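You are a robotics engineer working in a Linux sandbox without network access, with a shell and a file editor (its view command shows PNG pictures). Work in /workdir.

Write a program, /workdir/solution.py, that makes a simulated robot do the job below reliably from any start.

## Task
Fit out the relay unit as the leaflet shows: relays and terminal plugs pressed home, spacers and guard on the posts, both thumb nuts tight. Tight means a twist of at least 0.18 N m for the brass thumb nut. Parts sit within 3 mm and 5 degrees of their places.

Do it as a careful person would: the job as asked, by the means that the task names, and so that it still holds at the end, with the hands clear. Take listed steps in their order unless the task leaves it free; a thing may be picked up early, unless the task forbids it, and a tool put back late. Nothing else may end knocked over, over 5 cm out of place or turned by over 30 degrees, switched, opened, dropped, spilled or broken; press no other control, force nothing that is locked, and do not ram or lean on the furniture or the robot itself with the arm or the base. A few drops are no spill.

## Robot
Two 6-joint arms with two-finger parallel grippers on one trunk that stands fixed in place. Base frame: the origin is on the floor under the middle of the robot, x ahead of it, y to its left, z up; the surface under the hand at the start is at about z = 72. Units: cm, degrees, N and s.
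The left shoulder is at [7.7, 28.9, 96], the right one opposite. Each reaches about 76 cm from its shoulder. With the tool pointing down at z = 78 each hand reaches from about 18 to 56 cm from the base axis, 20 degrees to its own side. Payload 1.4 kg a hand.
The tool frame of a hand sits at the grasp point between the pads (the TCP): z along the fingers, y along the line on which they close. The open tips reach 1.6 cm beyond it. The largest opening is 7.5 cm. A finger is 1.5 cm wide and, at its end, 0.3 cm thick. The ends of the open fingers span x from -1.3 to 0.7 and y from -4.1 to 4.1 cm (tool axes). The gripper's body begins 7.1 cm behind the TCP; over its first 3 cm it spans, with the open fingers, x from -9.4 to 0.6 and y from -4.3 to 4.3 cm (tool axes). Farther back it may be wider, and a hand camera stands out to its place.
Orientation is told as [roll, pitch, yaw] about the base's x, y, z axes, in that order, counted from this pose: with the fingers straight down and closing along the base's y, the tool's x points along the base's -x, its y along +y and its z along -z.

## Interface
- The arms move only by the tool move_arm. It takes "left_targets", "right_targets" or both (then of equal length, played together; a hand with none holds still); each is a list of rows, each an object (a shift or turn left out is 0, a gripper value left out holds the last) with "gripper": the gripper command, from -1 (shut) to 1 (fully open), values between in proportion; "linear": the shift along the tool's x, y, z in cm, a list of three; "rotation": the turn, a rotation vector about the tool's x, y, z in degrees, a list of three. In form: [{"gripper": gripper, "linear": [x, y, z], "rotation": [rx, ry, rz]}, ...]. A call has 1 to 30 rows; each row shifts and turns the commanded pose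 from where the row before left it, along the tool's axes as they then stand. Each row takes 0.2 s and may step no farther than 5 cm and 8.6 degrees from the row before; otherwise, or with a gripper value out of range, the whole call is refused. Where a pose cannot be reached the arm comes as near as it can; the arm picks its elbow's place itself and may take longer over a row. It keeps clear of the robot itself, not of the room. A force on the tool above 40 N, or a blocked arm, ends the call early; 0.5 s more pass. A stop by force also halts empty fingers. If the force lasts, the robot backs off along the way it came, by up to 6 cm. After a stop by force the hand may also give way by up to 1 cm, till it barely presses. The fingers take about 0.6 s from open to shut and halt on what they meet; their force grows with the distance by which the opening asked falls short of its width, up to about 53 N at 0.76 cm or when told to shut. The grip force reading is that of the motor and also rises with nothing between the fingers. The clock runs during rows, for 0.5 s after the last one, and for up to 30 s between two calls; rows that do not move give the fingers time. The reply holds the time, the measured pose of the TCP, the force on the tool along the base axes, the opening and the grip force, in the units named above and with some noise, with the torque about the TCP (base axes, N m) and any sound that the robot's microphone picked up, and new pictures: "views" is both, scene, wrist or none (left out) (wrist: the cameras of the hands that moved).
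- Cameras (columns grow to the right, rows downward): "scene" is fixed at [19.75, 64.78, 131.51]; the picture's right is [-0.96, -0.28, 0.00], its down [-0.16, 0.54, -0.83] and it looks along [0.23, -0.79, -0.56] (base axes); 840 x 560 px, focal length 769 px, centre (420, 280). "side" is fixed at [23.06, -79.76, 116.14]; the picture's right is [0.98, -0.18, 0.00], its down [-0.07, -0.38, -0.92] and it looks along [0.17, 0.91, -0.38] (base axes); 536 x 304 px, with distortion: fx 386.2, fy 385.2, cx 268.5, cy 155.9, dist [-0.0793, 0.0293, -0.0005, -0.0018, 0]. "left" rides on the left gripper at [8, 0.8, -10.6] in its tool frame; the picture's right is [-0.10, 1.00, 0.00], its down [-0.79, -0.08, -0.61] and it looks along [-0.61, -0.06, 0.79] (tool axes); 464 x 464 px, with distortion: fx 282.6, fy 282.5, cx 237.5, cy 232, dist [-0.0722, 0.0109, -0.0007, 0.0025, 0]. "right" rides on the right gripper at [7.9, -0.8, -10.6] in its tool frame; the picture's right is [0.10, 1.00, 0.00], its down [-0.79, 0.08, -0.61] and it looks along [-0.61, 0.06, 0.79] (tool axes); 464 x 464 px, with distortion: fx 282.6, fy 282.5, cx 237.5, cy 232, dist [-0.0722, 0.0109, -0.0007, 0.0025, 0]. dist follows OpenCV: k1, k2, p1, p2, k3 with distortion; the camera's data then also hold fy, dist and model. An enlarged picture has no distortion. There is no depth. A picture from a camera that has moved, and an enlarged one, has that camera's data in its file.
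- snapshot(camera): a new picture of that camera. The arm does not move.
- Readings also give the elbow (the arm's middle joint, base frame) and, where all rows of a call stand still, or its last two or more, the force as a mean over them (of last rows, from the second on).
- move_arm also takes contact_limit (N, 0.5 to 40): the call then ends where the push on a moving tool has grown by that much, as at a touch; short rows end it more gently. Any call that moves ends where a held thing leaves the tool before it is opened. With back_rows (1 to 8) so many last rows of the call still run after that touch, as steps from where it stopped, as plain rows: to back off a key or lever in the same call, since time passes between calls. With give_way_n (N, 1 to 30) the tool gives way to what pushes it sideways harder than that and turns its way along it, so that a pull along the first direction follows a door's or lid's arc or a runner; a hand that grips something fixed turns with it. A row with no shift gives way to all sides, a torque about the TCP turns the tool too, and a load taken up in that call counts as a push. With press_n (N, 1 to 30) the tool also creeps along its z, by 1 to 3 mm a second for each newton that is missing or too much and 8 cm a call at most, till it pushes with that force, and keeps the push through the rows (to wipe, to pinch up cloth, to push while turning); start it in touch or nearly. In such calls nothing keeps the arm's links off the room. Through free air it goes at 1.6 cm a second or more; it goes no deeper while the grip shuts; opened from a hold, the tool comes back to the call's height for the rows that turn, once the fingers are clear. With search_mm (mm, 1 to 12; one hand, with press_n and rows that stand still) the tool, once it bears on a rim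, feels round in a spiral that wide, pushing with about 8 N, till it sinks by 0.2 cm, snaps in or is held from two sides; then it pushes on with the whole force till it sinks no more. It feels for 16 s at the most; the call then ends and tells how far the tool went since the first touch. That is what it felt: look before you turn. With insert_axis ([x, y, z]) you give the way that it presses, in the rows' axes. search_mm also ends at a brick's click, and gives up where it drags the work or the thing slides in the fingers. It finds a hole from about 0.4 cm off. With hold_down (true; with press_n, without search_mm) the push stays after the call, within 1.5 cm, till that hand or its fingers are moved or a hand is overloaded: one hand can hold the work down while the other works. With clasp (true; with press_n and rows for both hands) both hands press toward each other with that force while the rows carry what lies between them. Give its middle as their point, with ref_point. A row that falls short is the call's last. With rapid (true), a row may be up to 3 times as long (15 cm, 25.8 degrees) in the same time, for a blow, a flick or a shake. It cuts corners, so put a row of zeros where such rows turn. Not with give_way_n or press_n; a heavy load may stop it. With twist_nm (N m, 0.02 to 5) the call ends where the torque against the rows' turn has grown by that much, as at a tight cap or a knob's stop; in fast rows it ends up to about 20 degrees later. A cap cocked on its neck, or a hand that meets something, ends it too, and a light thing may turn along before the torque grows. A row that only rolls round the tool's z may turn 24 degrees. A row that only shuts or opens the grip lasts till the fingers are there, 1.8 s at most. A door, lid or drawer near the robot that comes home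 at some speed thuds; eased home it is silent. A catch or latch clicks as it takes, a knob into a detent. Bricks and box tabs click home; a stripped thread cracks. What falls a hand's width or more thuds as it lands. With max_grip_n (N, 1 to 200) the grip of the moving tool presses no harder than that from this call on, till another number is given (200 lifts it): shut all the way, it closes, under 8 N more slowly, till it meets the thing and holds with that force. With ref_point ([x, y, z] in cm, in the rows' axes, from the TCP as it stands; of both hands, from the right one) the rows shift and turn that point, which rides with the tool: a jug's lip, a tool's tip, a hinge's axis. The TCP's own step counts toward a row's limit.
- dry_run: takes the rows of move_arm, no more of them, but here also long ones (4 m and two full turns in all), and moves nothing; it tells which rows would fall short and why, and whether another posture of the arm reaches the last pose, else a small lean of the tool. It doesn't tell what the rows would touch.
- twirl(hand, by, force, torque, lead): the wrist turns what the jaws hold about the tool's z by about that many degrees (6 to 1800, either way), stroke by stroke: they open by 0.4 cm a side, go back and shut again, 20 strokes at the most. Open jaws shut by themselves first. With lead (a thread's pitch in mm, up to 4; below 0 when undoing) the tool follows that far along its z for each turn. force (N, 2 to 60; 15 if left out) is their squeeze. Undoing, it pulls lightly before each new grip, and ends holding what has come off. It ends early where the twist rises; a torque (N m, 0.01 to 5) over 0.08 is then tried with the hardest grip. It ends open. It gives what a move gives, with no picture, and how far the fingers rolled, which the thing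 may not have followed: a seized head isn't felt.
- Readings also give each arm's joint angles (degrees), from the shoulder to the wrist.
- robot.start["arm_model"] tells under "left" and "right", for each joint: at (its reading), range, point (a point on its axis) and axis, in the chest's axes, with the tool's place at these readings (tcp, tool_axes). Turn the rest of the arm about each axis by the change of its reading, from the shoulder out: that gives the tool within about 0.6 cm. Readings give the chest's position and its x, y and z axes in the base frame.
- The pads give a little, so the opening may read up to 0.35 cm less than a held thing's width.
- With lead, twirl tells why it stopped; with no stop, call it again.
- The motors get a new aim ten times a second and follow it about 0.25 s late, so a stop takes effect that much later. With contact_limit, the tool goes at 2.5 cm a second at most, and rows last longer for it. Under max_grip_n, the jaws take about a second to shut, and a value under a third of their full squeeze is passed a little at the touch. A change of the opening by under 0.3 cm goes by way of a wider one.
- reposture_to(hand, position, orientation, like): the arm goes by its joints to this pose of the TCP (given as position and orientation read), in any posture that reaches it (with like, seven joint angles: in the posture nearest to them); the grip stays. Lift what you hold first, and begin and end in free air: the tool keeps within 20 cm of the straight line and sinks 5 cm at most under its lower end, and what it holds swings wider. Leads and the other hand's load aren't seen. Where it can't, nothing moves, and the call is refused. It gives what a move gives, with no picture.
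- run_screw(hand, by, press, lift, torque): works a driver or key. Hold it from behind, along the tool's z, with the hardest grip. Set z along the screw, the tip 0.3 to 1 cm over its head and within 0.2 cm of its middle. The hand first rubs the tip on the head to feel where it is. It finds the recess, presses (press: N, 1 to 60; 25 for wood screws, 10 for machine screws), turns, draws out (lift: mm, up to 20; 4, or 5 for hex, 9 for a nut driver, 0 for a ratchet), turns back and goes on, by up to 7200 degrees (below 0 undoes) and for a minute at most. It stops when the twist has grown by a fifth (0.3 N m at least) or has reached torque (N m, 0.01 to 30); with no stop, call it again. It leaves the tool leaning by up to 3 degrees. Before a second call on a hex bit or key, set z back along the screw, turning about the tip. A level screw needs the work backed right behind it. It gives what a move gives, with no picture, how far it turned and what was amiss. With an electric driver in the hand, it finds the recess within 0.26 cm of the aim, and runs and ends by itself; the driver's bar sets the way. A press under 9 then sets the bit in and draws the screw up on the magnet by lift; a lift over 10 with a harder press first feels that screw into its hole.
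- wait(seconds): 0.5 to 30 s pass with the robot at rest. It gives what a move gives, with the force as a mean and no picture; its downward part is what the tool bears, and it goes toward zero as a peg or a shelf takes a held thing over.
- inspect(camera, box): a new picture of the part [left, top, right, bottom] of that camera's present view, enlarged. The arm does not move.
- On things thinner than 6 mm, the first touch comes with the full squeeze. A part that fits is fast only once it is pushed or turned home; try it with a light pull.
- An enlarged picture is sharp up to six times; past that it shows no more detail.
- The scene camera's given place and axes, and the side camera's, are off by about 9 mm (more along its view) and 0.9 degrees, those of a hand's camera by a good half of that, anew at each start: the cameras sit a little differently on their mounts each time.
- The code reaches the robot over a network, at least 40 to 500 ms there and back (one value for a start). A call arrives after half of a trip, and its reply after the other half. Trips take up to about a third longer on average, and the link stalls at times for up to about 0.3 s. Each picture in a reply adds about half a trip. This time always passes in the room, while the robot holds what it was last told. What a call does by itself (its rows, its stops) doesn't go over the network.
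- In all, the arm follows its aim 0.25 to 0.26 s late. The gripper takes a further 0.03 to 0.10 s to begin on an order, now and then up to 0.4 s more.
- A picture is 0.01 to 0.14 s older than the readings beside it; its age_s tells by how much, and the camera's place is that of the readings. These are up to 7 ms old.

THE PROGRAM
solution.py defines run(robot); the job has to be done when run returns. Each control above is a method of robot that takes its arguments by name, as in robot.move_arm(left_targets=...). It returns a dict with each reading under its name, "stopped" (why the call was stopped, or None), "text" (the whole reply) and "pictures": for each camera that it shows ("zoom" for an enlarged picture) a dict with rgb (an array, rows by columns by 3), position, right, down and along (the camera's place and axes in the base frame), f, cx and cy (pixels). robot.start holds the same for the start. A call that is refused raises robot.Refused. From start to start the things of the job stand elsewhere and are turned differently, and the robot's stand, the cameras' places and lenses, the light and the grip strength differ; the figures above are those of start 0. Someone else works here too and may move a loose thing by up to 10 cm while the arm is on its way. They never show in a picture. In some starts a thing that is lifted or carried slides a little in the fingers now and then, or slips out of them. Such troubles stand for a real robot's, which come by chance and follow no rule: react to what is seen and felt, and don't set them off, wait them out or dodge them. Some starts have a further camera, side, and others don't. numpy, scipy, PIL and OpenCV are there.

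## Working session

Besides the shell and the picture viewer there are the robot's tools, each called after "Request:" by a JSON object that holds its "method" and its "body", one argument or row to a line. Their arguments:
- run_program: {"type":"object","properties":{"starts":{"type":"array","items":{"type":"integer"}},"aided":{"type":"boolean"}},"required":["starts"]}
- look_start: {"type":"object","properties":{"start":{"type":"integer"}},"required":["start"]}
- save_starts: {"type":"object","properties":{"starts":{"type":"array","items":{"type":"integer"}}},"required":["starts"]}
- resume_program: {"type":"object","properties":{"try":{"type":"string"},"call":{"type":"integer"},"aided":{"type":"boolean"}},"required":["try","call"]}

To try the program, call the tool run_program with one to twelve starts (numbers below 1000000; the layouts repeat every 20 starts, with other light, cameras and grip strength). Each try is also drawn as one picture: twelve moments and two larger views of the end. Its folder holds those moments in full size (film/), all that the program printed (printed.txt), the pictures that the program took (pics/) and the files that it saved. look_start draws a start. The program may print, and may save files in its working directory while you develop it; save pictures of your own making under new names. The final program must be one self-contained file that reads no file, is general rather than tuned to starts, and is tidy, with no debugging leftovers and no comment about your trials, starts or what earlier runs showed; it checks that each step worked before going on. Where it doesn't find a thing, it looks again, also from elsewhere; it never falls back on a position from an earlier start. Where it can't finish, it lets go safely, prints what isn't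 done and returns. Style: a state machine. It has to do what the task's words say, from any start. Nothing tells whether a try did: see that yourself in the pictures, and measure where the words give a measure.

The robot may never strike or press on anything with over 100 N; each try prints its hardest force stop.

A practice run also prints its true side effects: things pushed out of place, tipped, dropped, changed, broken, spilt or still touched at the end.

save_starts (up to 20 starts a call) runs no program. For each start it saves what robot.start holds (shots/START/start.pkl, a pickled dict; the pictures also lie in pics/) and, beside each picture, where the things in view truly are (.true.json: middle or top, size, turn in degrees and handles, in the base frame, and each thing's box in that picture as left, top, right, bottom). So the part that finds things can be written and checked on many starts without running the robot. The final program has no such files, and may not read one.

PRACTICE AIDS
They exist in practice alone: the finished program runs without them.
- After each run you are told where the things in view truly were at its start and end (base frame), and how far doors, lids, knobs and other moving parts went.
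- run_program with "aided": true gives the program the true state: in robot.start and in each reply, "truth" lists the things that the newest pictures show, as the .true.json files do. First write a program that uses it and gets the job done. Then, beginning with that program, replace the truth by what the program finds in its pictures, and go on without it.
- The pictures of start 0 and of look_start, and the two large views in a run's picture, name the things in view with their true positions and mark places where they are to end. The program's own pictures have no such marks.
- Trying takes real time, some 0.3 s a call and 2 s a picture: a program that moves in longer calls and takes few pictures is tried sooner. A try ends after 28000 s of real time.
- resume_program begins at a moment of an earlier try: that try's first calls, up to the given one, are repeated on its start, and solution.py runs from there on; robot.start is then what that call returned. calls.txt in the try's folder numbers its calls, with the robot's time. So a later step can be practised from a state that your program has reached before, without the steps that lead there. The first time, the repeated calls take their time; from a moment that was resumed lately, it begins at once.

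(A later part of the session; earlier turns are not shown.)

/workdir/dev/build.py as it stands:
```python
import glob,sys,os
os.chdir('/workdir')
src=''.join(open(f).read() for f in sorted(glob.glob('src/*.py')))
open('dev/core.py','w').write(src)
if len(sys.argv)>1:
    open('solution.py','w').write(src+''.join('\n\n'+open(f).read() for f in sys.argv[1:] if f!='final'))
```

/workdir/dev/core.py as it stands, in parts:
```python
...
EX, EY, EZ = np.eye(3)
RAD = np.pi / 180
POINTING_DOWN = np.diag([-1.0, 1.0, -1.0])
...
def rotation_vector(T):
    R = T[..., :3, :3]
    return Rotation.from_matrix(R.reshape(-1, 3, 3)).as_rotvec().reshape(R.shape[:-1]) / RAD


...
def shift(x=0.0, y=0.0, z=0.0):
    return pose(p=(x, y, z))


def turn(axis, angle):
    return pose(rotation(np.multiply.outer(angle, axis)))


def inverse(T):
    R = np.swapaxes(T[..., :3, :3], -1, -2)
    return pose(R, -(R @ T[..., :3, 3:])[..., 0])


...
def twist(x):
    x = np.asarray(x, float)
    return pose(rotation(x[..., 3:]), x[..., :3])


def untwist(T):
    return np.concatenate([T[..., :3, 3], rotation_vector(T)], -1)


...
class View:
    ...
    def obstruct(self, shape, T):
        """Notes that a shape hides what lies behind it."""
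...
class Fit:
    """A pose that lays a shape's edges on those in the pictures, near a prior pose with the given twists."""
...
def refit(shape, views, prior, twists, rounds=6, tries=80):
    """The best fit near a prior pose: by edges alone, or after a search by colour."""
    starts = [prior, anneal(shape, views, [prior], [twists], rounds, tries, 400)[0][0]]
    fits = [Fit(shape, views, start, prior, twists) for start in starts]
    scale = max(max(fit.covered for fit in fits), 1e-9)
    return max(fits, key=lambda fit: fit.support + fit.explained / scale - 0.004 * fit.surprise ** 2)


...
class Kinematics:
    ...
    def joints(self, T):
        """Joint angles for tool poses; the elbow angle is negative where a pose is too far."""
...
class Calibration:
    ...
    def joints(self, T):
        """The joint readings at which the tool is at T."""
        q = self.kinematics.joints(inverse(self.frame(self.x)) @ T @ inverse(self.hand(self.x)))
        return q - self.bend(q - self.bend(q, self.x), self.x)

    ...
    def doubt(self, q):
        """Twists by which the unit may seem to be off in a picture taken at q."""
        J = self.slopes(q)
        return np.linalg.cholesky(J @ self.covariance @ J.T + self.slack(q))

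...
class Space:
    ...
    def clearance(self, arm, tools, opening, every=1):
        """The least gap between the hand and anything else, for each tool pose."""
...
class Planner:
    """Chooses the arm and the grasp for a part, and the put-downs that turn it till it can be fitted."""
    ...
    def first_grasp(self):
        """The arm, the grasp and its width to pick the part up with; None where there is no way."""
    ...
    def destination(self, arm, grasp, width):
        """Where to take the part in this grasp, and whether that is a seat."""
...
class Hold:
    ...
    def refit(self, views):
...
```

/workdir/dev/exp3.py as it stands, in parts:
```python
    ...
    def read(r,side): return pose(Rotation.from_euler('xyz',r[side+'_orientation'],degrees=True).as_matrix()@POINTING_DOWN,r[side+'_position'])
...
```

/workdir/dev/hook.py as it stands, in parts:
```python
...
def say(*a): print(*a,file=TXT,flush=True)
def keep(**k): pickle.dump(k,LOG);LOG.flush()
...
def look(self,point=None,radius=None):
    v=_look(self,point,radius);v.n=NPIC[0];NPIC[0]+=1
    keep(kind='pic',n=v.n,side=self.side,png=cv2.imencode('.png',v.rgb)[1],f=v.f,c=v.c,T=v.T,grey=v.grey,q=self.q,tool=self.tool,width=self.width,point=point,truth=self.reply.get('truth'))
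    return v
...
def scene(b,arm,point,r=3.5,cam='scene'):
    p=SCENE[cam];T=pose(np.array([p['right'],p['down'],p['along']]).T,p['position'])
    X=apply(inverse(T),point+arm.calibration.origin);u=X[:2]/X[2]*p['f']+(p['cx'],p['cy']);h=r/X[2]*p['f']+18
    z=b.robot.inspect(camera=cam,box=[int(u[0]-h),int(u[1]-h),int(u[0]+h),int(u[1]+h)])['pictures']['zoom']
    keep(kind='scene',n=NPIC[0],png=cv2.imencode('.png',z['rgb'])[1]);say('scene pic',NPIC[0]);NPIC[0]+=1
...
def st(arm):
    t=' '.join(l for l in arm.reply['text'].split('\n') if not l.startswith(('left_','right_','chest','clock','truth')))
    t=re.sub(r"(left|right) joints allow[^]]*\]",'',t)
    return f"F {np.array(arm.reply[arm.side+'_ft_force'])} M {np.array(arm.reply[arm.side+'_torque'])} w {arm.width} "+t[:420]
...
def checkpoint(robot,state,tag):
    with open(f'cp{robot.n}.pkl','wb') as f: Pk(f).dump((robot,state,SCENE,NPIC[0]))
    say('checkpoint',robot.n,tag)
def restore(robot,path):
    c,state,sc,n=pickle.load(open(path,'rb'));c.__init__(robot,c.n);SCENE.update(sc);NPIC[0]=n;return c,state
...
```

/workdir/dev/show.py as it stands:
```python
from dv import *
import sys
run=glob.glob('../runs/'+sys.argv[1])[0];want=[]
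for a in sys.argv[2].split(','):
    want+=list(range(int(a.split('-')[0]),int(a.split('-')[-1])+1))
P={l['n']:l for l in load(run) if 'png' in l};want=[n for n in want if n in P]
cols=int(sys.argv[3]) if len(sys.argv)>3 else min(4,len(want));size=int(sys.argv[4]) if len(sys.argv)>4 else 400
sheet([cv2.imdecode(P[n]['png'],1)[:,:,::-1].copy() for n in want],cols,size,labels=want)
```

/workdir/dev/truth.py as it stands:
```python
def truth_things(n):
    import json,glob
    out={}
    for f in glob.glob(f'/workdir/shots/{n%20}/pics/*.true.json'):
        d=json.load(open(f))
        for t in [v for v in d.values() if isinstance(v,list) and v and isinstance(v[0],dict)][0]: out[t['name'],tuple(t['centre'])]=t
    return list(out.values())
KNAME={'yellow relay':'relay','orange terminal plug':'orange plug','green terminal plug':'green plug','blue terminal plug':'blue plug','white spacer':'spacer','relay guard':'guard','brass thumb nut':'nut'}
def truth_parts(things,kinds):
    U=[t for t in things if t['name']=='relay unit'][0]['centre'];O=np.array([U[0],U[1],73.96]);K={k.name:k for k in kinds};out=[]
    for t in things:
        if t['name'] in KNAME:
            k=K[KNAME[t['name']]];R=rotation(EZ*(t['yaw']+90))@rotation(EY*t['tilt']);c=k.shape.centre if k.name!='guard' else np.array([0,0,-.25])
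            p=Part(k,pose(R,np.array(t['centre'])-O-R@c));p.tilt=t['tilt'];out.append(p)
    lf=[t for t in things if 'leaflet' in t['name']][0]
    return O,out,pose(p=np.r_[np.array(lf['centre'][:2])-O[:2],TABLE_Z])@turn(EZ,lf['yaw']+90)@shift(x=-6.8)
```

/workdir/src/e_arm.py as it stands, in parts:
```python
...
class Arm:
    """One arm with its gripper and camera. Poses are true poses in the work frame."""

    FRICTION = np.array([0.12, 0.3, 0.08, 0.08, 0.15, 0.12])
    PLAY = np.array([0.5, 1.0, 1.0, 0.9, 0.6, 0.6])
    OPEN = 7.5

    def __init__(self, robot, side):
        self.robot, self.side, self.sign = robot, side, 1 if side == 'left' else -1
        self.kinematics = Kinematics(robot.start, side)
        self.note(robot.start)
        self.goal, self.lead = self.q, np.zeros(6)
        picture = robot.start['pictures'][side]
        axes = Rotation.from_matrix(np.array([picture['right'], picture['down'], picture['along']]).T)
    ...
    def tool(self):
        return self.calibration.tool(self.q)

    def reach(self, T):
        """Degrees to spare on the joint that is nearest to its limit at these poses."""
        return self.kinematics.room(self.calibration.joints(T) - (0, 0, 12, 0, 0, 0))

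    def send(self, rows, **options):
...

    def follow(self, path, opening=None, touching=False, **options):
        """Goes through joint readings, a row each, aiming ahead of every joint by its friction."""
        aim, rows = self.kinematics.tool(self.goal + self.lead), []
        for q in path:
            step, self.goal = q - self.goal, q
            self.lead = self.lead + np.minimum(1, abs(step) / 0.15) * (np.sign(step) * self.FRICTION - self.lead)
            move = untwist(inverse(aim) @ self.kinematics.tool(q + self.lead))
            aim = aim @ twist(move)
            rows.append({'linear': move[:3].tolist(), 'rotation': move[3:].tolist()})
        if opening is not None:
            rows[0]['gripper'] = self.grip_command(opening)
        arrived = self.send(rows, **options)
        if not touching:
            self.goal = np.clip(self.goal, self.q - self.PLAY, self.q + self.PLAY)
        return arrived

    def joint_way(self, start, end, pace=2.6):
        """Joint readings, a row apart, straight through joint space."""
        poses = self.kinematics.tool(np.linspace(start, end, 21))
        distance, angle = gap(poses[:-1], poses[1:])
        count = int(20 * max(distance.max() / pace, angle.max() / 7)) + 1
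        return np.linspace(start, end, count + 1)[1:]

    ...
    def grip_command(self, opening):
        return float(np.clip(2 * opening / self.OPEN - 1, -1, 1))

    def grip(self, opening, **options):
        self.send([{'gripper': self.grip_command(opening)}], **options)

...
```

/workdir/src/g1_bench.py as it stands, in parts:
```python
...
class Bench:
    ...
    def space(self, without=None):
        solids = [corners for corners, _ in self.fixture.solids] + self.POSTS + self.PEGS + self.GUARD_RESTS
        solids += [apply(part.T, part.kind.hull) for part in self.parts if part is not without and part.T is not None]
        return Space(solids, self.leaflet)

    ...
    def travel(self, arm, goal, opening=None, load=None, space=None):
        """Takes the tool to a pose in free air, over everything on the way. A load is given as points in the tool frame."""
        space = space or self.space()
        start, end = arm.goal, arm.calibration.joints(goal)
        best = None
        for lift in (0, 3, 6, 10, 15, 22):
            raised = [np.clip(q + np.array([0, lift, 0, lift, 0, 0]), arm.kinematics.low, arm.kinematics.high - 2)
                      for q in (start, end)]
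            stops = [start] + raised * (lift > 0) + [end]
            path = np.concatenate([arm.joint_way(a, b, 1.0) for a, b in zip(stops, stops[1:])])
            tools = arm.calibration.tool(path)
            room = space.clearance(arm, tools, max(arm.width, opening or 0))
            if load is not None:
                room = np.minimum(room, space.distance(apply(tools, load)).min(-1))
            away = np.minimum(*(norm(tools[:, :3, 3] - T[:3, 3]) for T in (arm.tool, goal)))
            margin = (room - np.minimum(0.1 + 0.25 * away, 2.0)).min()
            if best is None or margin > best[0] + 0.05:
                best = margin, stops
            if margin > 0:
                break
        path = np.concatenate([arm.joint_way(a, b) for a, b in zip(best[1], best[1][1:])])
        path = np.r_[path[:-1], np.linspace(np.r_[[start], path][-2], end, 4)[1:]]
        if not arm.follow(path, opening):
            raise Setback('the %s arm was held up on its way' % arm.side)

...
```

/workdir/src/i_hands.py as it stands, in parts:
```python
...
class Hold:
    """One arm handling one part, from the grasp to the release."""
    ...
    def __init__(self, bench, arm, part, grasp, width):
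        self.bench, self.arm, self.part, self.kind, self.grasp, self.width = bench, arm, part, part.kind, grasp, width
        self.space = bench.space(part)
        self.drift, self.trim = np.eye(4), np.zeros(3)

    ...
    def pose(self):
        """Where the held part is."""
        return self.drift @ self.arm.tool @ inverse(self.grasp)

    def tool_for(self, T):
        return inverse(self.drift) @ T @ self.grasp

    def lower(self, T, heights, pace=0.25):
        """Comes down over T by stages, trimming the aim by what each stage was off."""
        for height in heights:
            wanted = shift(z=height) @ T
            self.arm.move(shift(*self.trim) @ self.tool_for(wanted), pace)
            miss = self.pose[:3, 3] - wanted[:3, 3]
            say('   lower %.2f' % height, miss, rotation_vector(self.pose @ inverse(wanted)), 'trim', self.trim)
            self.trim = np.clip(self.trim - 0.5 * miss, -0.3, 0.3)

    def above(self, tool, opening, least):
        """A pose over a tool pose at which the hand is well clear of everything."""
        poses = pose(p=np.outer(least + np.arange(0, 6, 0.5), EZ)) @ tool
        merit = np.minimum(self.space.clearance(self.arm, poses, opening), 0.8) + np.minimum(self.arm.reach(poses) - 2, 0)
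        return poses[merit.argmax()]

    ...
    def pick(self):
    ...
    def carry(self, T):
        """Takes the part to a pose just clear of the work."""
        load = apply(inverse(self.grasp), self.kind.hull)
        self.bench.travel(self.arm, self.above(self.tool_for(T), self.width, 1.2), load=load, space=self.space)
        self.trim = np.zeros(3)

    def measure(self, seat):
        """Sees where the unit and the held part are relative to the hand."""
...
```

```bash
cd /workdir && for r in 011_start0 011_start2 012_start19 012_start2; do echo "## $r"; grep -E "====|^down|^press|^seen" runs/$r/out.txt | sed -E 's/ w [0-9.]+ \| None \|//; s/the (left|right) tool went since the first touch//; s/stopped in row.*(heard)/\1/' | cut -c1-150; done | head -120
```

```text
## 011_start0
==== relay left width 2.7 tool at seat [-23.51 -23.51 -87.75]
down 0.6 [0.22 -0.03 0.82 -0.13 -0.21 0.14] F [-11.00 7.00 0.80] left joints allow a turn about the tool's z of: [60.0, -10.0]
down 0.29999999999999993 [0.19 -0.13 0.65 -0.23 -0.47 -0.31] F [-2.90 1.60 0.20] left joints allow a turn about the tool's z of: [60.0, -10.0]
down 0 [-0.01 -0.17 0.68 -0.43 -0.54 -0.27] F [7.60 -3.90 1.70] left joints allow a turn about the tool's z of: [60.0, -10.0]
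down -0.3 [0.17 -0.20 0.64 -0.55 -0.61 0.27] F [-0.80 1.50 2.50] left joints allow a turn about the tool's z of: [60.0, -10.0]
down -0.7 [0.25 -0.23 0.52 -0.83 -0.16 0.21] F [-9.60 5.00 7.90] left joints allow a turn about the tool's z of: [60.0, -10.0]
seen [0.24 -0.38 0.64 -0.76 0.52 0.03]
press [0.26 -0.29 0.60 -6.39 -4.13 -1.68] F [-5.60 2.50 10.70] left joints allow a turn about the tool's z of: [60.0, -180.0] : [0.04, -0.04, 0.05]
seen [0.24 -0.52 0.40 -6.00 -3.23 -1.84]
==== relay left width 2.7 tool at seat [-7.85 7.85 89.75]
down 0.6 [0.01 0.02 0.71 0.22 -0.10 0.12] F [-1.90 0.50 -0.20] left joints allow a turn about the tool's z of: [30.0, 0.0]
down 0.29999999999999993 [0.05 0.07 0.61 0.23 0.09 0.09] F [-6.00 3.30 1.60] left joints allow a turn about the tool's z of: [30.0, 0.0]
down 0 [0.07 0.08 0.51 0.13 -0.01 0.00] F [-0.30 0.20 2.60] left joints allow a turn about the tool's z of: [30.0, 0.0]
down -0.3 [-0.04 -0.04 0.42 -0.75 0.14 -0.16] F [-0.10 1.00 6.20] left joints allow a turn about the tool's z of: [30.0, 0.0]
down -0.7 [-0.05 -0.04 0.26 -0.77 -0.05 -0.02] F [2.60 1.10 8.50] left joints allow a turn about the tool's z of: [30.0, 0.0]
seen [0.04 0.04 0.40 -0.72 -0.01 0.05]
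press [0.05 0.03 0.14 -1.08 0.49 -0.06] F [3.80 -2.40 -2.10] w 2.63 | heard: snap stopped in row 5 (left hand): it sank and bears again, or is held fr
seen [0.06 0.03 0.04 -0.91 0.21 -0.26]
==== relay right width 2.7 tool at seat [23.51 -23.51 87.75]
down 0.6 [-0.06 0.02 0.68 -0.11 -0.07 -0.35] F [-7.30 -6.10 0.70] right joints allow a turn about the tool's z of: [180.0, -60.0]
down 0.29999999999999993 [0.06 -0.11 0.68 0.10 -0.06 -0.45] F [-1.10 0.00 3.00] right joints allow a turn about the tool's z of: [180.0, -60.0]
down 0 [-0.01 0.04 0.58 -0.22 0.28 -0.37] F [-6.70 -4.70 3.40] right joints allow a turn about the tool's z of: [180.0, -60.0]
down -0.3 [-0.04 0.05 0.50 0.19 0.21 -0.02] F [-3.50 -4.70 8.40] right joints allow a turn about the tool's z of: [180.0, -60.0]
down -0.7 [-0.01 0.03 0.33 0.61 -0.21 -0.15] F [-1.10 -0.80 10.50] right joints allow a turn about the tool's z of: [180.0, -60.0]
seen [0.00 0.01 0.59 0.44 -0.12 -0.26]
press [-0.04 -0.01 0.22 1.30 0.88 -0.95] F [0.10 0.80 -1.30] w 2.63 | heard: snap stopped in row 5 (right hand): it sank and bears again, or is held f
seen [-0.02 -0.01 0.05 1.25 1.25 -1.20]
==== orange plug right width 2.05 tool at seat [0.00 -10.00 0.00]
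down 0.67 [-0.05 -0.07 0.62 -0.15 0.07 -0.10] F [2.50 1.40 1.00] right joints allow a turn about the tool's z of: [70.0, -20.0]
down 0.37 [-0.10 -0.06 0.57 -0.05 -0.03 0.02] F [-2.10 -3.30 1.40] right joints allow a turn about the tool's z of: [70.0, -20.0]
down 0 [0.07 0.06 0.36 0.15 -0.23 0.07] F [4.40 4.80 3.00] right joints allow a turn about the tool's z of: [70.0, -20.0]
down -0.3 [0.04 0.05 0.22 0.15 -0.13 0.06] F [-5.10 -4.60 4.50] right joints allow a turn about the tool's z of: [70.0, -20.0]
down -0.7 [0.08 0.11 0.15 0.34 -0.32 0.01] F [6.20 6.80 7.80] right joints allow a turn about the tool's z of: [70.0, -20.0]
seen [0.15 0.04 0.26 0.11 -0.40 0.01]
press [0.05 0.02 -0.08 0.51 -0.90 0.30] F [-3.40 -2.30 -0.70] w 1.98 | heard: snap stopped in row 5 (right hand): it sank and bears again, or is held 
seen [0.15 0.03 -0.14 0.52 -1.01 0.44]
==== green plug right width 2.925 tool at seat [0.00 -20.00 0.00]
down 0.67 [0.16 0.16 1.17 0.41 -0.55 -0.10] F [-4.10 -2.80 15.70] right joints allow a turn about the tool's z of: [80.0, -160.0]
down 0.37 [0.17 0.19 1.14 0.24 -0.46 0.22] F [-5.30 -2.90 17.70] right joints allow a turn about the tool's z of: [80.0, -160.0]
down 0 [0.23 0.24 1.09 0.33 -0.65 0.27] F [-3.10 -0.50 20.10] right joints allow a turn about the tool's z of: [80.0, -160.0]
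down -0.3 [0.32 0.30 0.99 0.51 -0.75 0.35] F [-9.90 -3.00 24.80] right joints allow a turn about the tool's z of: [80.0, -160.0]
down -0.7 [1.37 0.51 -0.08 0.84 -2.74 -0.42] F [-6.20 -3.80 24.30] right joints allow a turn about the tool's z of: [80.0, -160.0]
seen [1.53 0.41 -0.25 0.95 -0.71 -0.47]
press [1.39 0.64 -0.03 0.57 -1.23 -2.51] F [-1.40 -0.70 11.70] right joints allow a turn about the tool's z of: [80.0, -160.0] : [-0.03, 0.01, 0.0]
seen [1.12 0.55 0.08 0.17 1.20 -2.31]
==== blue plug right width 3.8 tool at seat [0.00 -10.00 0.00]
down 0.67 [0.17 -0.06 0.73 0.02 -0.14 0.01] F [-6.10 -3.30 2.50] right joints allow a turn about the tool's z of: [80.0, -150.0]
down 0.37 [0.03 0.12 0.63 0.12 -0.34 0.23] F [0.10 0.30 2.60] right joints allow a turn about the tool's z of: [80.0, -150.0]
down 0 [0.08 0.02 0.57 0.22 -0.24 0.05] F [-0.70 1.40 3.60] right joints allow a turn about the tool's z of: [80.0, -150.0]
down -0.3 [0.05 0.07 0.45 0.11 -0.24 -0.17] F [-2.30 -1.60 6.40] right joints allow a turn about the tool's z of: [80.0, -150.0]
down -0.7 [0.05 0.03 0.32 -0.08 -0.04 -0.11] F [-2.70 -1.80 10.30] right joints allow a turn about the tool's z of: [80.0, -150.0]
seen [0.07 0.03 0.55 -0.02 -0.18 -0.02]
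press [0.02 0.16 0.24 0.44 -0.57 -0.83] F [-0.60 0.30 0.10] w 3.77 | heard: snap stopped in row 5 (right hand): it sank and bears again, or is held fr
seen [0.08 0.03 0.05 0.38 -0.55 -0.92]
## 011_start2
==== relay right width 2.7 tool at seat [15.69 -15.69 89.00]
down 0.6 [-0.02 -0.04 0.72 -0.19 -0.16 0.02] F [-0.70 -0.60 2.10] right joints allow a turn about the tool's z of: [180.0, -50.0]
down 0.29999999999999993 [-0.03 -0.04 0.56 -0.09 -0.16 -0.08] F [0.60 0.70 2.90] right joints allow a turn about the tool's z of: [180.0, -50.0]
down 0 [-0.01 -0.10 0.42 -0.18 0.03 -0.21] F [-3.00 -1.00 4.90] right joints allow a turn about the tool's z of: [180.0, -50.0]
down -0.3 [-0.05 -0.01 0.34 -0.18 0.12 -0.08] F [-2.80 -1.90 7.10] right joints allow a turn about the tool's z of: [180.0, -50.0]
down -0.7 [-0.01 0.00 0.04 -0.09 -0.08 -0.25] F [-0.50 -1.30 10.10] right joints allow a turn about the tool's z of: [180.0, -50.0]
seen [-0.01 0.00 0.23 -0.26 -0.17 -0.37]
press [-0.06 -0.05 0.17 -0.14 0.11 -0.48] F [0.00 0.30 -0.80] w 2.65 | heard: snap stopped in row 5 (right hand): it sank and bears again, or is held 
seen [0.01 0.01 0.02 0.14 -0.26 -0.20]
==== relay left width 2.7 tool at seat [-15.69 -15.69 -89.00]
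down 0.6 [-0.03 -0.01 0.80 -0.34 -0.04 0.06] F [10.90 -8.30 -0.10] left joints allow a turn about the tool's z of: [70.0, -170.0]
down 0.29999999999999993 [-0.10 -0.10 0.68 -0.13 -0.02 -0.34] F [-3.20 2.50 2.00] left joints allow a turn about the tool's z of: [70.0, -170.0]
down 0 [-0.02 -0.03 0.58 0.05 0.17 -0.11] F [1.30 0.30 3.30] left joints allow a turn about the tool's z of: [70.0, -170.0]
down -0.3 [-0.02 0.01 0.40 -0.05 0.07 -0.07] F [-5.50 6.40 6.70] left joints allow a turn about the tool's z of: [70.0, -170.0]
down -0.7 [-0.02 -0.00 0.32 -0.14 -0.12 -0.10] F [-3.50 2.80 10.60] left joints allow a turn about the tool's z of: [70.0, -170.0]
seen [-0.00 -0.02 0.46 -0.18 -0.27 -0.14]
press [-0.10 -0.13 0.13 -0.36 -0.27 -0.65] F [2.20 -0.70 -0.50] w 2.65 | heard: snap stopped in row 5 (left hand): it sank and bears again, or is held
seen [0.00 -0.02 -0.02 -0.25 -0.66 -0.36]
==== relay right width 2.1 tool at seat [0.00 -0.00 0.00]
down 0.6 [-0.18 0.10 0.74 -0.05 0.32 0.10] F [-10.60 -7.40 -0.40] right joints allow a turn about the tool's z of: [80.0, -160.0]
down 0.29999999999999993 [-0.01 -0.04 0.71 0.05 0.22 -0.09] F [1.80 1.50 0.10] right joints allow a turn about the tool's z of: [80.0, -160.0]
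down 0 [-0.06 0.08 0.41 0.22 -0.09 0.12] F [-5.90 -3.00 3.00] right joints allow a turn about the tool's z of: [80.0, -160.0]
down -0.3 [-0.04 -0.00 0.30 0.30 -0.30 0.13] F [-3.40 -2.80 5.20] right joints allow a turn about the tool's z of: [80.0, -160.0]
down -0.7 [0.01 0.03 0.21 0.21 -0.19 0.13] F [7.30 4.40 6.60] right joints allow a turn about the tool's z of: [80.0, -160.0]
seen [0.00 -0.00 0.34 0.28 -0.12 0.11]
press [-0.08 0.03 0.12 0.86 -0.47 0.24] F [-0.10 0.60 -0.20] w 2.01 | heard: snap stopped in row 5 (right hand): it sank and bears again, or is held f
seen [-0.12 -0.01 0.10 0.81 0.18 0.26]
==== green plug left width 1.5 tool at seat [-15.69 -15.69 -89.00]
down 0.67 [-0.01 -0.04 0.70 0.30 0.08 -0.06] F [0.00 1.20 1.30] left joints allow a turn about the tool's z of: [70.0, -170.0]
down 0.37 [0.06 0.05 0.56 -0.02 0.07 0.34] F [3.30 -1.20 4.00] left joints allow a turn about the tool's z of: [70.0, -170.0]
down 0 [-0.04 -0.04 0.46 -0.10 -0.03 -0.03] F [1.60 -0.40 5.40] left joints allow a turn about the tool's z of: [70.0, -170.0]
down -0.3 [-0.02 -0.03 0.42 -0.11 0.07 0.04] F [-5.70 5.30 7.40] left joints allow a turn about the tool's z of: [70.0, -170.0]
down -0.7 [-0.01 -0.03 0.25 -0.11 0.06 0.04] F [-3.50 2.70 10.40] left joints allow a turn about the tool's z of: [70.0, -170.0]
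seen [-0.02 -0.03 0.39 -0.04 -0.05 0.10]
press [-0.01 0.03 0.14 0.12 0.50 0.49] F [1.30 -2.10 -0.10] w 1.46 | heard: snap stopped in row 5 (left hand): it sank and bears again, or is held fro
seen [-0.02 -0.02 -0.00 0.04 0.50 0.57]
==== blue plug right width 1.5 tool at seat [0.00 -0.00 90.00]
down 0.67 [-0.14 0.02 0.75 -0.06 0.43 0.00] F [-0.50 -1.30 2.40] right joints allow a turn about the tool's z of: [170.0, -60.0]
down 0.37 [-0.06 -0.05 0.73 0.02 0.13 -0.09] F [-0.60 0.40 3.70] right joints allow a turn about the tool's z of: [170.0, -60.0]
down 0 [-0.04 -0.07 0.64 0.02 0.13 -0.09] F [-2.30 -0.40 6.00] right joints allow a turn about the tool's z of: [170.0, -60.0]
down -0.3 [0.00 -0.05 0.61 -0.08 0.13 -0.08] F [-6.70 -2.90 11.10] right joints allow a turn about the tool's z of: [170.0, -60.0]
down -0.7 [0.04 0.11 -0.21 -0.31 -0.26 0.23] F [-0.90 0.00 13.70] right joints allow a turn about the tool's z of: [170.0, -60.0] heard: snap
seen [0.03 0.02 -0.03 -0.36 -0.42 0.20]
press [0.05 -0.06 -0.07 -1.41 -0.66 -0.37] F [-3.60 -1.20 10.50] right joints allow a turn about the tool's z of: [170.0, -60.0] : [0.01, -0.01, -0.04
seen [0.05 0.02 -0.05 0.63 -0.73 -0.35]
## 012_start19
## 012_start2
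```

```bash
cd /workdir && python3 - <<'E'
s=open('src/e_arm.py').read()
old=s[s.index('    def follow('):s.index('    def joint_way')]
new='''    def follow(self, path, opening=None, trust=0.5, **options):
        """Goes through joint readings, a row each, aiming ahead of every joint by its friction.

        That share of the miss which is trusted to last is made up for in the next move.
        """
        aim, rows = self.kinematics.tool(self.goal + self.lead), []
        for q in path:
            step, self.goal = q - self.goal, q
            self.lead = self.lead + np.minimum(1, abs(step) / 0.15) * (np.sign(step) * self.FRICTION - self.lead)
            move = untwist(inverse(aim) @ self.kinematics.tool(q + self.lead))
            aim = aim @ twist(move)
            rows.append({'linear': move[:3].tolist(), 'rotation': move[3:].tolist()})
        if opening is not None:
            rows[0]['gripper'] = self.grip_command(opening)
        arrived = self.send(rows, **options)
        self.goal = self.goal + trust * (self.q - self.goal)
        return arrived

'''
s=s.replace(old,new).replace("    PLAY = np.array([0.5, 1.0, 1.0, 0.9, 0.6, 0.6])\n","")
open('src/e_arm.py','w').write(s)
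s=open('src/g1_bench.py').read()
s=s.replace("if not arm.follow(path, opening):","if not arm.follow(path, opening, 0.8):")
open('src/g1_bench.py','w').write(s)
s=open('src/i_hands.py').read()
old=s[s.index('    def lower('):s.index('    def above')]
new='''    def lower(self, T, heights, pace=0.25):
        """Comes down over T by stages, each of which makes up for the last one's miss."""
        for height in heights:
            self.arm.move(self.tool_for(shift(z=height) @ T), pace)
            say('   lower %.2f' % height, untwist(inverse(shift(z=height) @ T) @ self.pose))

'''
s=s.replace(old,new).replace("self.drift, self.trim = np.eye(4), np.zeros(3)","self.drift = np.eye(4)").replace("        self.trim = np.zeros(3)\n","")
open('src/i_hands.py','w').write(s)
s=open('dev/hook.py').read()
s+='''
_send=Arm.send
def send_(self,rows,**o):
    g,l=self.goal,self.lead;ok=_send(self,rows,**o);r=self.reply
    keep(kind='move',side=self.side,rows=rows,options=o,goal=g,lead=l,q=self.q,F=r[self.side+'_ft_force'],M=r[self.side+'_torque'],ok=ok,width=self.width,heard=self.heard,clock=r['clock'],ff=r[self.side+'_finger_force'])
    return ok
Arm.send=send_
'''
open('dev/hook.py','w').write(s)
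E
cat > dev/exp6.py <<'E'
def run(robot):
    n=int(os.getcwd().split('start')[-1]);robot,(b,kinds)=restore(robot,f'/workdir/runs/014_start{n}/cp164.pkl');k=kinds[-1]
    for a in b.arms: a.goal=a.q
    seat=k.seats[0];p=[p for p in b.parts if p.kind is k][1]
    pl=Planner(b,p,[seat]);g=pl.first_grasp();arm=g[0];S,fin=pl.destination(*g);say('\n====',k.name,arm.side,fin,'width',g[2],'tool at seat',rotation_vector(S@g[1]@pose(POINTING_DOWN)))
    h=Hold(b,arm,p,g[1],g[2]);h.pick();e=k.entry
    h.carry(shift(z=e+0.5)@S);h.lower(S,[e+1.0]);h.measure(S)
    for i in range(6):
        h.lower(S,[e+.7,e+.45]);h.measure(S);h.lower(S,[e+.25]);arm.move(h.tool_for(shift(z=e-0.8)@S),0.1,trust=0);h.measure(S);d=untwist(inverse(S)@h.pose);say('seen',d,st(arm))
        if d[2]<e-0.35: break
    arm.move(h.tool_for(shift(z=0.2)@S),0.1,trust=0);say('down',untwist(inverse(S)@h.pose),st(arm));scene(b,arm,S[:3,3]+EZ)
    checkpoint(robot,(b,kinds,h,S),'nut on')
    angles=np.arange(-180,181,5.);z=(inverse(S)@h.pose)[2,3]
    tools=h.tool_for(S@shift(z=z)@turn(EZ,angles));ok=(arm.reach(tools)>4)&(h.space.clearance(arm,tools,3.6)>0.0)
    say(''.join('#' if o else '.' for o in ok));lo=hi=36
    while ok[lo-1] and lo>1: lo-=1
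    while ok[hi+1] and hi<71: hi+=1
    lo,hi=angles[lo],angles[hi];hi=min(hi,lo+150);say('range',lo,hi);at=0;total=0
    def arc(a,c,z,**o): return arm.follow(arm.calibration.joints(h.tool_for(S@shift(z=z)@turn(EZ,np.linspace(a,c,int(abs(a-c)/7.5)+2)[1:]))),**o)
    for stroke in range(9):
        z=(inverse(S)@h.pose)[2,3]
        for a,c in((at,(at+lo)/2),((at+lo)/2,lo)):
            arc(a,c,z-0.3,trust=0);total+=a-c;say('  turned',total,untwist(inverse(S@turn(EZ,c))@h.pose),st(arm))
        h.measure(S);say('seen',untwist(inverse(S@turn(EZ,lo))@h.pose));z=(inverse(S)@h.pose)[2,3]
        arc(lo,lo,z,trust=0);arm.grip(3.5);arc(lo,hi,z);at=hi;say('  back',untwist(inverse(S@turn(EZ,at))@h.pose),st(arm));arm.grip(0,max_grip_n=20);h.measure(S);say('gripped',untwist(inverse(S@turn(EZ,at))@h.pose),st(arm));scene(b,arm,S[:3,3]+EZ,2)
    checkpoint(robot,(b,kinds,h,S,lo,hi),'nut on')
E
python3 dev/build.py dev/hook.py dev/truth.py dev/exp6.py
```

```text
(no output)
```

Request:
{"method": "resume_program", "body": {
  "try": "014_start5",
  "call": 164
}}

```text
start 5: the program ran to its end; ended at 447 s after 123 calls; force stops 0; side effects: relay nut1 is still touched; picture: runs/015_start5/film.png
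truly, at the start (base frame, cm): white spacer middle [37.7, 9.6, 75.3], turned -137.0 degrees; white spacer middle [51.7, 25.8, 74.4], turned -150.0 degrees; relay guard middle [38.1, -8.8, 74.6], turned -86.0 degrees; yellow relay middle [46.0, 26.9, 74.1], turned -44.0 degrees; yellow relay middle [51.5, 21.3, 75.0], turned 72.0 degrees; yellow relay middle [57.4, 15.1, 74.1], turned -10.0 degrees; orange terminal plug middle [33.8, 9.4, 73.9], turned -179.0 degrees; green terminal plug middle [56.6, -11.7, 73.6], turned 17.0 degrees; blue terminal plug middle [37.8, 16.7, 73.9], turned 51.0 degrees; brass thumb nut middle [45.6, 19.2, 73.5], turned -157.0 degrees; brass thumb nut middle [49.0, -11.1, 73.5], turned -85.0 degrees; relay unit middle [48.7, 4.7, 76.7], turned -90.0 degrees; relay unit leaflet middle [66.9, 2.2, 86.5], turned -90.0 degrees
truly, at the end (base frame, cm): white spacer middle [50.6, -2.2, 76.5], turned -84.0 degrees; white spacer middle [50.6, 11.4, 76.5], turned 114.0 degrees; relay guard middle [50.5, 4.6, 78.8], turned -89.0 degrees; yellow relay middle [46.0, 26.9, 74.1], turned -44.0 degrees; yellow relay middle [51.5, 21.3, 75.0], turned 72.0 degrees; yellow relay middle [57.4, 15.1, 74.1], turned -10.0 degrees; orange terminal plug middle [33.8, 9.4, 73.9], turned -179.0 degrees; green terminal plug middle [56.6, -11.7, 73.6], turned 17.0 degrees; blue terminal plug middle [37.8, 16.7, 73.9], turned 51.0 degrees; brass thumb nut middle [45.6, 19.2, 73.5], turned -157.0 degrees; brass thumb nut middle [50.6, -2.2, 80.3], turned 107.0 degrees; relay unit middle [48.8, 4.6, 76.7], turned -90.0 degrees; relay unit leaflet middle [66.9, 2.2, 86.5], turned -90.0 degrees
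```

```bash
cd /workdir; grep -vE "^   lower|in hand|scene pic" runs/015_start5/out.txt | cut -c1-200
```

```text
==== nut right True width 2.6 tool at seat [5.24 -19.54 29.69]
pick fit [0.02 -0.05 -0.14 0.22 -0.02 -0.50] sup 0.90 match 0.87 pic 71
at grasp [0.07 0.04 0.00 0.02 0.14 0.09]
closed 2.34 2.6 29.1
unit [-0.03 0.11 0.13] [0.02 0.05 0.10] sup 0.95 seen 654
unit [-0.04 0.12 0.13] [-0.02 0.03 0.10] sup 0.94 seen 679
unit [-0.01 0.05 0.15] [-0.05 -0.01 -0.02] sup 0.94 seen 710
seen [-0.03 -0.04 0.70 -0.18 0.08 -0.17] F [-0.50 -0.40 1.40] M [0.03 0.06 0.02] w 2.34 
down [-0.05 -0.02 0.68 -0.09 0.13 0.06] F [-0.80 -0.80 2.50] M [0.02 -0.01 -0.01] w 2.34 
checkpoint 188 nut on
....................###################################..................
range -80.0 70.0
  turned 40.0 [-0.12 0.07 0.65 -0.13 -0.13 0.64] F [-9.80 -8.30 0.80] M [0.20 -0.11 0.13] w 2.34 
  turned 80.0 [-0.16 0.16 0.75 0.32 0.33 0.89] F [1.70 2.30 1.90] M [-0.11 0.18 0.07] w 2.34 
unit [-0.16 -0.09 0.01] [0.04 0.14 -0.08] sup 0.93 seen 277
seen [-0.04 -0.01 0.61 0.02 0.04 0.87]
  back [0.09 -0.12 0.65 -0.24 -0.31 -0.26] F [-6.60 -3.00 -0.60] M [-0.01 -0.05 -0.07] w 3.54 
unit [-0.18 0.13 0.02] [0.03 -0.11 -0.00] sup 0.85 seen 604
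gripped [0.18 0.06 0.47 0.39 -0.58 0.34] F [1.40 2.00 0.20] M [0.03 -0.08 -0.04] w 2.5 
  turned 155.0 [-0.05 0.26 0.43 0.28 0.08 0.58] F [9.20 5.20 -0.30] M [0.01 0.11 0.13] w 2.5 
  turned 230.0 [-0.09 0.14 0.49 0.31 0.17 0.67] F [9.60 7.70 1.70] M [0.03 0.06 0.01] w 2.47 
unit [-0.16 -0.12 -0.03] [0.07 0.12 -0.14] sup 0.90 seen 254
seen [0.14 0.11 0.45 0.71 -0.67 0.57]
  back [0.08 -0.07 0.61 -0.02 -0.05 -0.02] F [-6.40 -3.20 0.20] M [-0.01 -0.03 -0.04] w 3.48 
unit [-0.16 -0.20 0.05] [-0.09 -0.03 -0.07] sup 0.71 seen 576
gripped [-0.12 -0.06 0.39 0.80 -0.72 0.31] F [-12.90 -7.40 0.20] M [0.03 -0.22 -0.03] w 2.52 
  turned 305.0 [0.01 -0.05 0.36 0.03 -0.02 0.64] F [0.10 -1.80 0.00] M [0.02 -0.05 0.08] w 2.52 
  turned 380.0 [0.15 0.07 0.30 0.07 -0.19 0.37] F [-9.20 -7.70 0.20] M [0.05 -0.12 0.09] w 2.52 
unit [-0.11 -0.19 0.13] [0.08 0.13 -0.21] sup 0.85 seen 233
seen [0.13 0.10 0.42 0.33 -0.86 0.23]
  back [0.04 -0.07 0.41 0.04 0.02 0.14] F [-10.00 -6.00 -0.60] M [0.05 -0.07 -0.06] w 3.51 
unit [-0.17 0.12 0.05] [-0.01 -0.01 0.01] sup 0.84 seen 560
gripped [0.29 0.12 0.27 0.74 -1.29 0.31] F [-3.20 -2.00 0.80] M [-0.03 -0.07 0.01] w 2.37 
  turned 455.0 [0.07 0.34 0.28 0.34 -0.47 0.64] F [-0.90 -2.10 0.10] M [0.14 -0.06 0.15] w 2.37 
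  turned 530.0 [-0.08 0.23 0.28 0.51 0.06 0.39] F [8.80 5.60 1.40] M [-0.06 0.15 0.11] w 2.37 
unit [-0.19 -0.19 0.06] [0.06 0.16 -0.13] sup 0.93 seen 234
seen [0.19 0.13 0.33 0.74 -0.91 0.24]
  back [0.00 -0.02 0.31 -0.36 -0.15 0.08] F [-5.00 -4.30 -0.70] M [0.03 -0.04 -0.03] w 3.46 
unit [-0.15 -0.03 0.02] [-0.01 0.03 -0.24] sup 0.86 seen 537
gripped [0.13 0.02 0.35 0.41 -0.20 0.06] F [1.80 0.30 1.30] M [-0.10 0.20 -0.02] w 2.5 
  turned 605.0 [0.16 -0.10 0.29 -0.04 -0.04 0.41] F [-6.70 -2.90 0.20] M [0.07 -0.05 0.13] w 2.47 
  turned 680.0 [0.04 0.19 0.31 0.36 0.10 0.43] F [2.30 -0.40 2.10] M [-0.03 0.06 0.08] w 2.37 
unit [-0.28 -0.05 0.04] [0.11 0.21 -0.12] sup 0.91 seen 240
seen [0.09 0.08 0.36 0.66 -0.47 0.57]
  back [-0.04 -0.02 0.44 0.25 -0.15 -0.23] F [-13.40 -8.40 -0.10] M [0.02 -0.05 -0.10] w 3.46 
unit [-0.24 0.13 0.05] [0.04 0.10 -0.11] sup 0.84 seen 528
gripped [0.10 -0.02 0.33 0.45 0.06 0.06] F [-11.60 -7.10 -0.60] M [0.05 -0.15 -0.07] w 2.5 
  turned 755.0 [0.11 0.01 0.31 -0.07 -0.20 0.60] F [2.30 2.90 0.40] M [0.04 0.01 0.05] w 2.47 
  turned 830.0 [-0.12 0.18 0.36 0.49 0.11 0.77] F [9.50 5.60 1.40] M [-0.02 0.20 0.12] w 2.47 
unit [-0.29 -0.11 0.03] [0.14 0.20 -0.23] sup 0.92 seen 220
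seen [0.07 0.07 0.35 0.87 -0.57 0.34]
  back [0.03 -0.02 0.29 0.15 0.07 0.32] F [-7.40 -4.20 -0.60] M [0.01 -0.07 -0.10] w 3.46 
unit [-0.11 -0.07 0.07] [-0.03 0.05 -0.22] sup 0.86 seen 496
gripped [0.18 0.03 0.26 1.03 -0.50 0.16] F [-11.60 -8.70 -0.40] M [0.09 -0.17 0.00] w 2.5 
  turned 905.0 [0.30 -0.07 0.27 -0.08 -0.58 0.30] F [2.40 3.10 -0.40] M [-0.08 -0.12 0.08] w 2.5 
  turned 980.0 [0.14 0.29 0.26 0.78 -0.33 0.33] F [4.80 2.60 0.90] M [0.03 0.10 0.05] w 2.5 
unit [-0.31 -0.08 0.03] [0.10 0.22 -0.15] sup 0.94 seen 224
seen [0.08 0.08 0.30 0.86 -0.67 0.16]
  back [-0.13 -0.06 0.20 -0.02 0.04 0.03] F [-5.90 -3.20 -1.00] M [-0.02 -0.04 -0.06] w 3.51 
unit [-0.23 -0.03 0.02] [-0.01 0.10 -0.34] sup 0.83 seen 503
gripped [-0.03 -0.12 0.41 0.17 0.35 -0.36] F [-2.00 -1.40 -0.70] M [0.06 -0.06 0.00] w 2.37 
  turned 1055.0 [0.17 -0.10 0.37 -0.24 -0.68 0.14] F [1.50 0.00 0.40] M [0.04 0.03 0.13] w 2.37 
  turned 1130.0 [-0.03 0.24 0.42 0.89 0.04 0.45] F [1.80 0.50 0.20] M [-0.05 0.00 0.06] w 2.37 
unit [-0.14 -0.03 -0.03] [0.07 0.08 -0.06] sup 0.62 seen 222
seen [0.02 0.34 0.37 0.50 0.41 0.64]
  back [-0.07 0.10 0.26 0.16 0.10 -0.07] F [4.90 3.70 -0.70] M [-0.06 -0.01 -0.05] w 3.46 
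unit [-0.16 -0.04 -0.04] [-0.02 0.02 -0.24] sup 0.85 seen 510
gripped [-0.05 -0.09 0.37 -0.18 0.35 -0.22] F [3.10 2.70 -0.30] M [0.02 0.02 0.02] w 2.47 
  turned 1205.0 [0.04 -0.11 0.23 -0.33 -0.28 0.64] F [-3.80 -2.60 0.60] M [0.11 0.02 0.11] w 2.47 
  turned 1280.0 [0.04 0.30 0.35 1.21 -0.12 0.29] F [4.10 2.50 0.10] M [-0.12 0.11 0.09] w 2.34 
unit [-0.07 -0.11 -0.00] [0.04 0.07 -0.04] sup 0.64 seen 214
seen [0.06 0.34 0.31 0.54 0.53 0.42]
  back [0.08 0.03 0.14 -0.09 -0.14 -0.02] F [2.50 1.60 0.10] M [-0.01 0.00 -0.03] w 3.56 
unit [-0.09 -0.02 0.01] [0.04 0.01 -0.25] sup 0.85 seen 545
gripped [0.14 -0.04 0.45 0.24 -1.67 0.04] F [-2.60 -1.40 1.20] M [0.06 -0.03 0.02] w 2.5 
checkpoint 287 nut on
```

```bash
cd /workdir && grep "scene pic" runs/015_start5/out.txt | awk '{print $3}' | paste -sd, ; cd dev; python3 show.py 015_start5 $(grep "scene pic" ../runs/015_start5/out.txt | awk '{print $3}' | paste -sd,),77,78,80,81,83,84,123,124 6 260; ls -la --time-style=full-iso ../runs/015_start5/ | head -20
```

```text
79,84,89,94,99,104,109,114,119,124
total 58820
drwxr-xr-x  4 agent agent     4096 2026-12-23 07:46:35.386310313 +0000 .
drwxr-xr-x 34 agent agent     4096 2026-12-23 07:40:16.186296454 +0000 ..
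-rw-r--r--  1 agent agent     5738 1970-01-01 00:00:00.000000000 +0000 calls.txt
-rw-r--r--  1 agent agent 19104781 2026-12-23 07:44:12.094305076 +0000 cp188.pkl
-rw-r--r--  1 agent agent 19104986 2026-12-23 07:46:17.062309643 +0000 cp287.pkl
drwxr-xr-x  2 agent agent     4096 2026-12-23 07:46:35.370310312 +0000 film
-rw-r--r--  1 agent agent  1344866 1970-01-01 00:00:00.000000000 +0000 film.png
-rw-r--r--  1 agent agent 20560327 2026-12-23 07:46:16.970309640 +0000 log.pkl
-rw-r--r--  1 agent agent     7538 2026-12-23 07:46:17.062309643 +0000 out.txt
drwxr-xr-x  2 agent agent     4096 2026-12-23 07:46:16.940855216 +0000 pics
-rw-r--r--  1 agent agent        0 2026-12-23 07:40:16.602200584 +0000 printed.txt
-rw-r--r--  1 agent agent    70576 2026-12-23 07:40:16.192191548 +0000 solution.py
```

View /workdir/view/a.png

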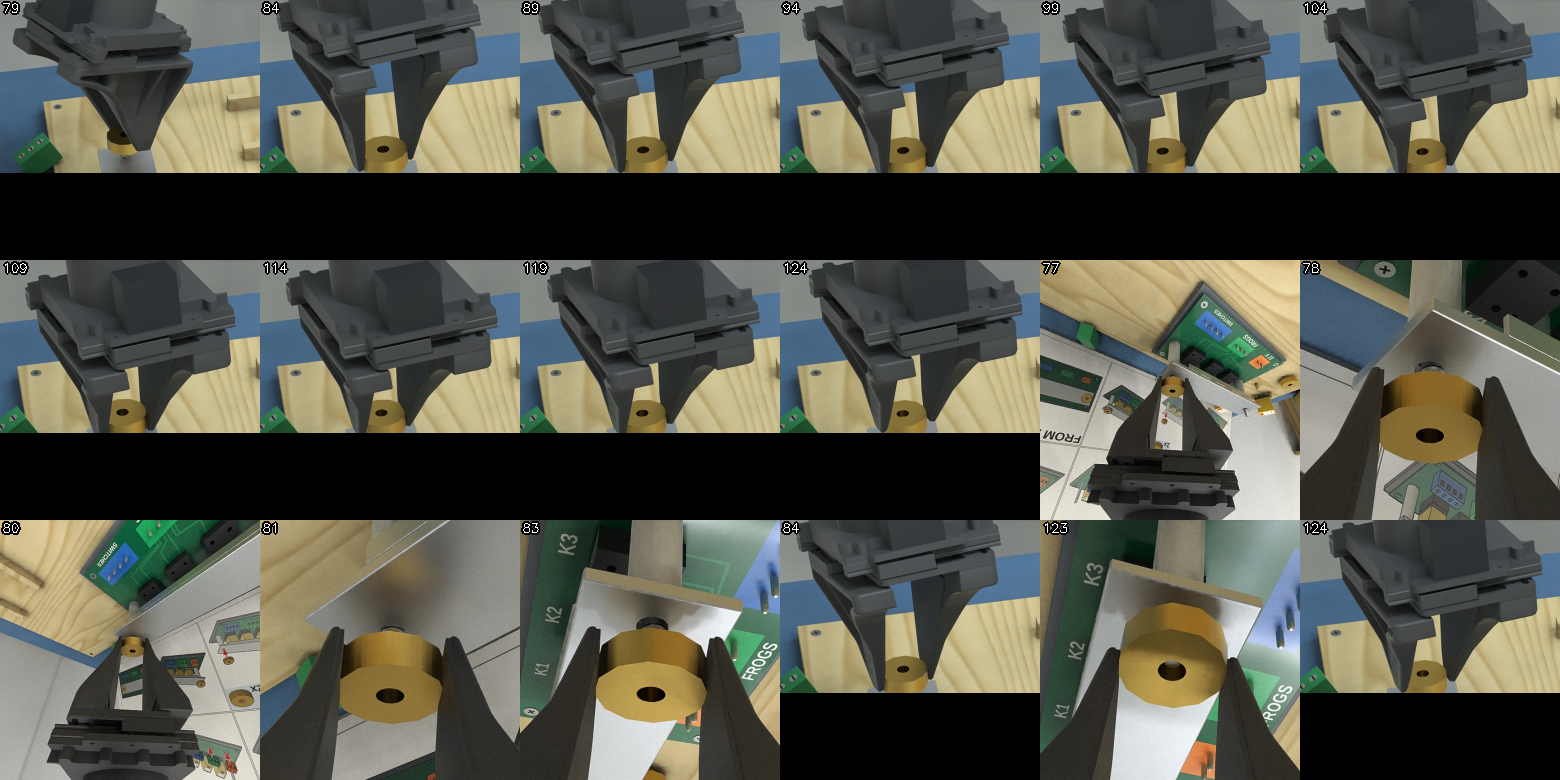

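```bash
cd /workdir && cat > dev/exp6.py <<'E'
def run(robot):
    n=int(os.getcwd().split('start')[-1]);robot,(b,kinds)=restore(robot,f'/workdir/runs/014_start{n}/cp164.pkl');k=kinds[-1]
    for a in b.arms: a.goal=a.q
    seat=k.seats[0];p=[p for p in b.parts if p.kind is k][1]
    pl=Planner(b,p,[seat]);g=pl.first_grasp();arm=g[0];S,fin=pl.destination(*g);say('\n====',k.name,arm.side,fin,'width',g[2],'tool at seat',rotation_vector(S@g[1]@pose(POINTING_DOWN)))
    h=Hold(b,arm,p,g[1],g[2]);h.pick();e=k.entry
    h.carry(shift(z=e+0.5)@S);h.lower(S,[e+1.0]);h.measure(S)
    for i in range(6):
        h.lower(S,[e+.7,e+.45]);h.measure(S);h.lower(S,[e+.25]);arm.move(h.tool_for(shift(z=e-0.9)@S),0.1,trust=0);h.measure(S);d=untwist(inverse(S)@h.pose);say('seen',d,st(arm))
        if d[2]<e-0.35: break
    h.grasp=g[1];z=d[2];lo,hi=-80,70;at=0;total=0
    def arc(a,c,z,step=7.5,**o): return arm.follow(arm.calibration.joints(h.tool_for(S@shift(z=z)@turn(EZ,np.linspace(a,c,int(abs(a-c)/step)+2)[1:]))),**o)
    def see(zoom=True):
        views=[h.look(),h.look(S[:3,3]+EZ,3)];covers=[v.cover.copy() for v in views]
        for v in views: v.obstruct(k.shape,S@shift(z=z))
        fit=refit(b.unit,views,inverse(h.drift),arm.calibration.doubt(arm.q)*2+0);h.drift=inverse(fit.T);v=views[1];v.T=h.drift@v.T;v.cover=covers[1]
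        P=S@shift(z=z);f=max((Fit(k.shape,[v],P@turn(EZ,a),P@turn(EZ,a),np.diag([.04,.04,.3,.5,.5,10]),(14,8,4,3,2.5)) for a in(0,10,20)),key=lambda f:f.support)
        say('SEE pic',v.n,'unit',untwist(fit.T),'sup %.2f'%fit.support,'nut',untwist(inverse(S)@f.T),'sup %.2f'%f.support);return (inverse(S)@f.T)[2,3]
    def yaw(): x=inverse(S)@h.pose;return np.arctan2(x[1,0],x[0,0])/RAD
    for stroke in range(30):
        ok=arc(at,lo,z-(0.25 if stroke<3 else 0.05),trust=0,twist_nm=0.2);total+=at-yaw();at=yaw();say('  turned %.0f at %.0f'%(total,at),untwist(inverse(S@turn(EZ,at))@h.pose),st(arm))
        arm.grip(3.5);arc(at,hi,z,17,rapid=True);at=hi;arc(hi,hi,z);say('  back',untwist(inverse(S@turn(EZ,at))@h.pose));z=see();arm.grip(0,max_grip_n=10);say('  gripped',st(arm))
        if not ok and z<0.12: break
    checkpoint(robot,(b,kinds,h,S,lo,hi),'nut down')
    for force in (10,20,53):
        arm.grip(0,max_grip_n=force);say('grip',force)
        for i in range(14):
            arc(at,at-2,z,0.7,trust=0);at-=2;say('  aim %.0f is %.1f'%(at,yaw()),st(arm))
        arm.grip(3.5);arc(at,hi,z);at=hi;z=see()
    arm.move(shift(z=5)@arm.tool)
E
python3 dev/build.py dev/hook.py dev/truth.py dev/exp6.py
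```

```text
(no output)
```

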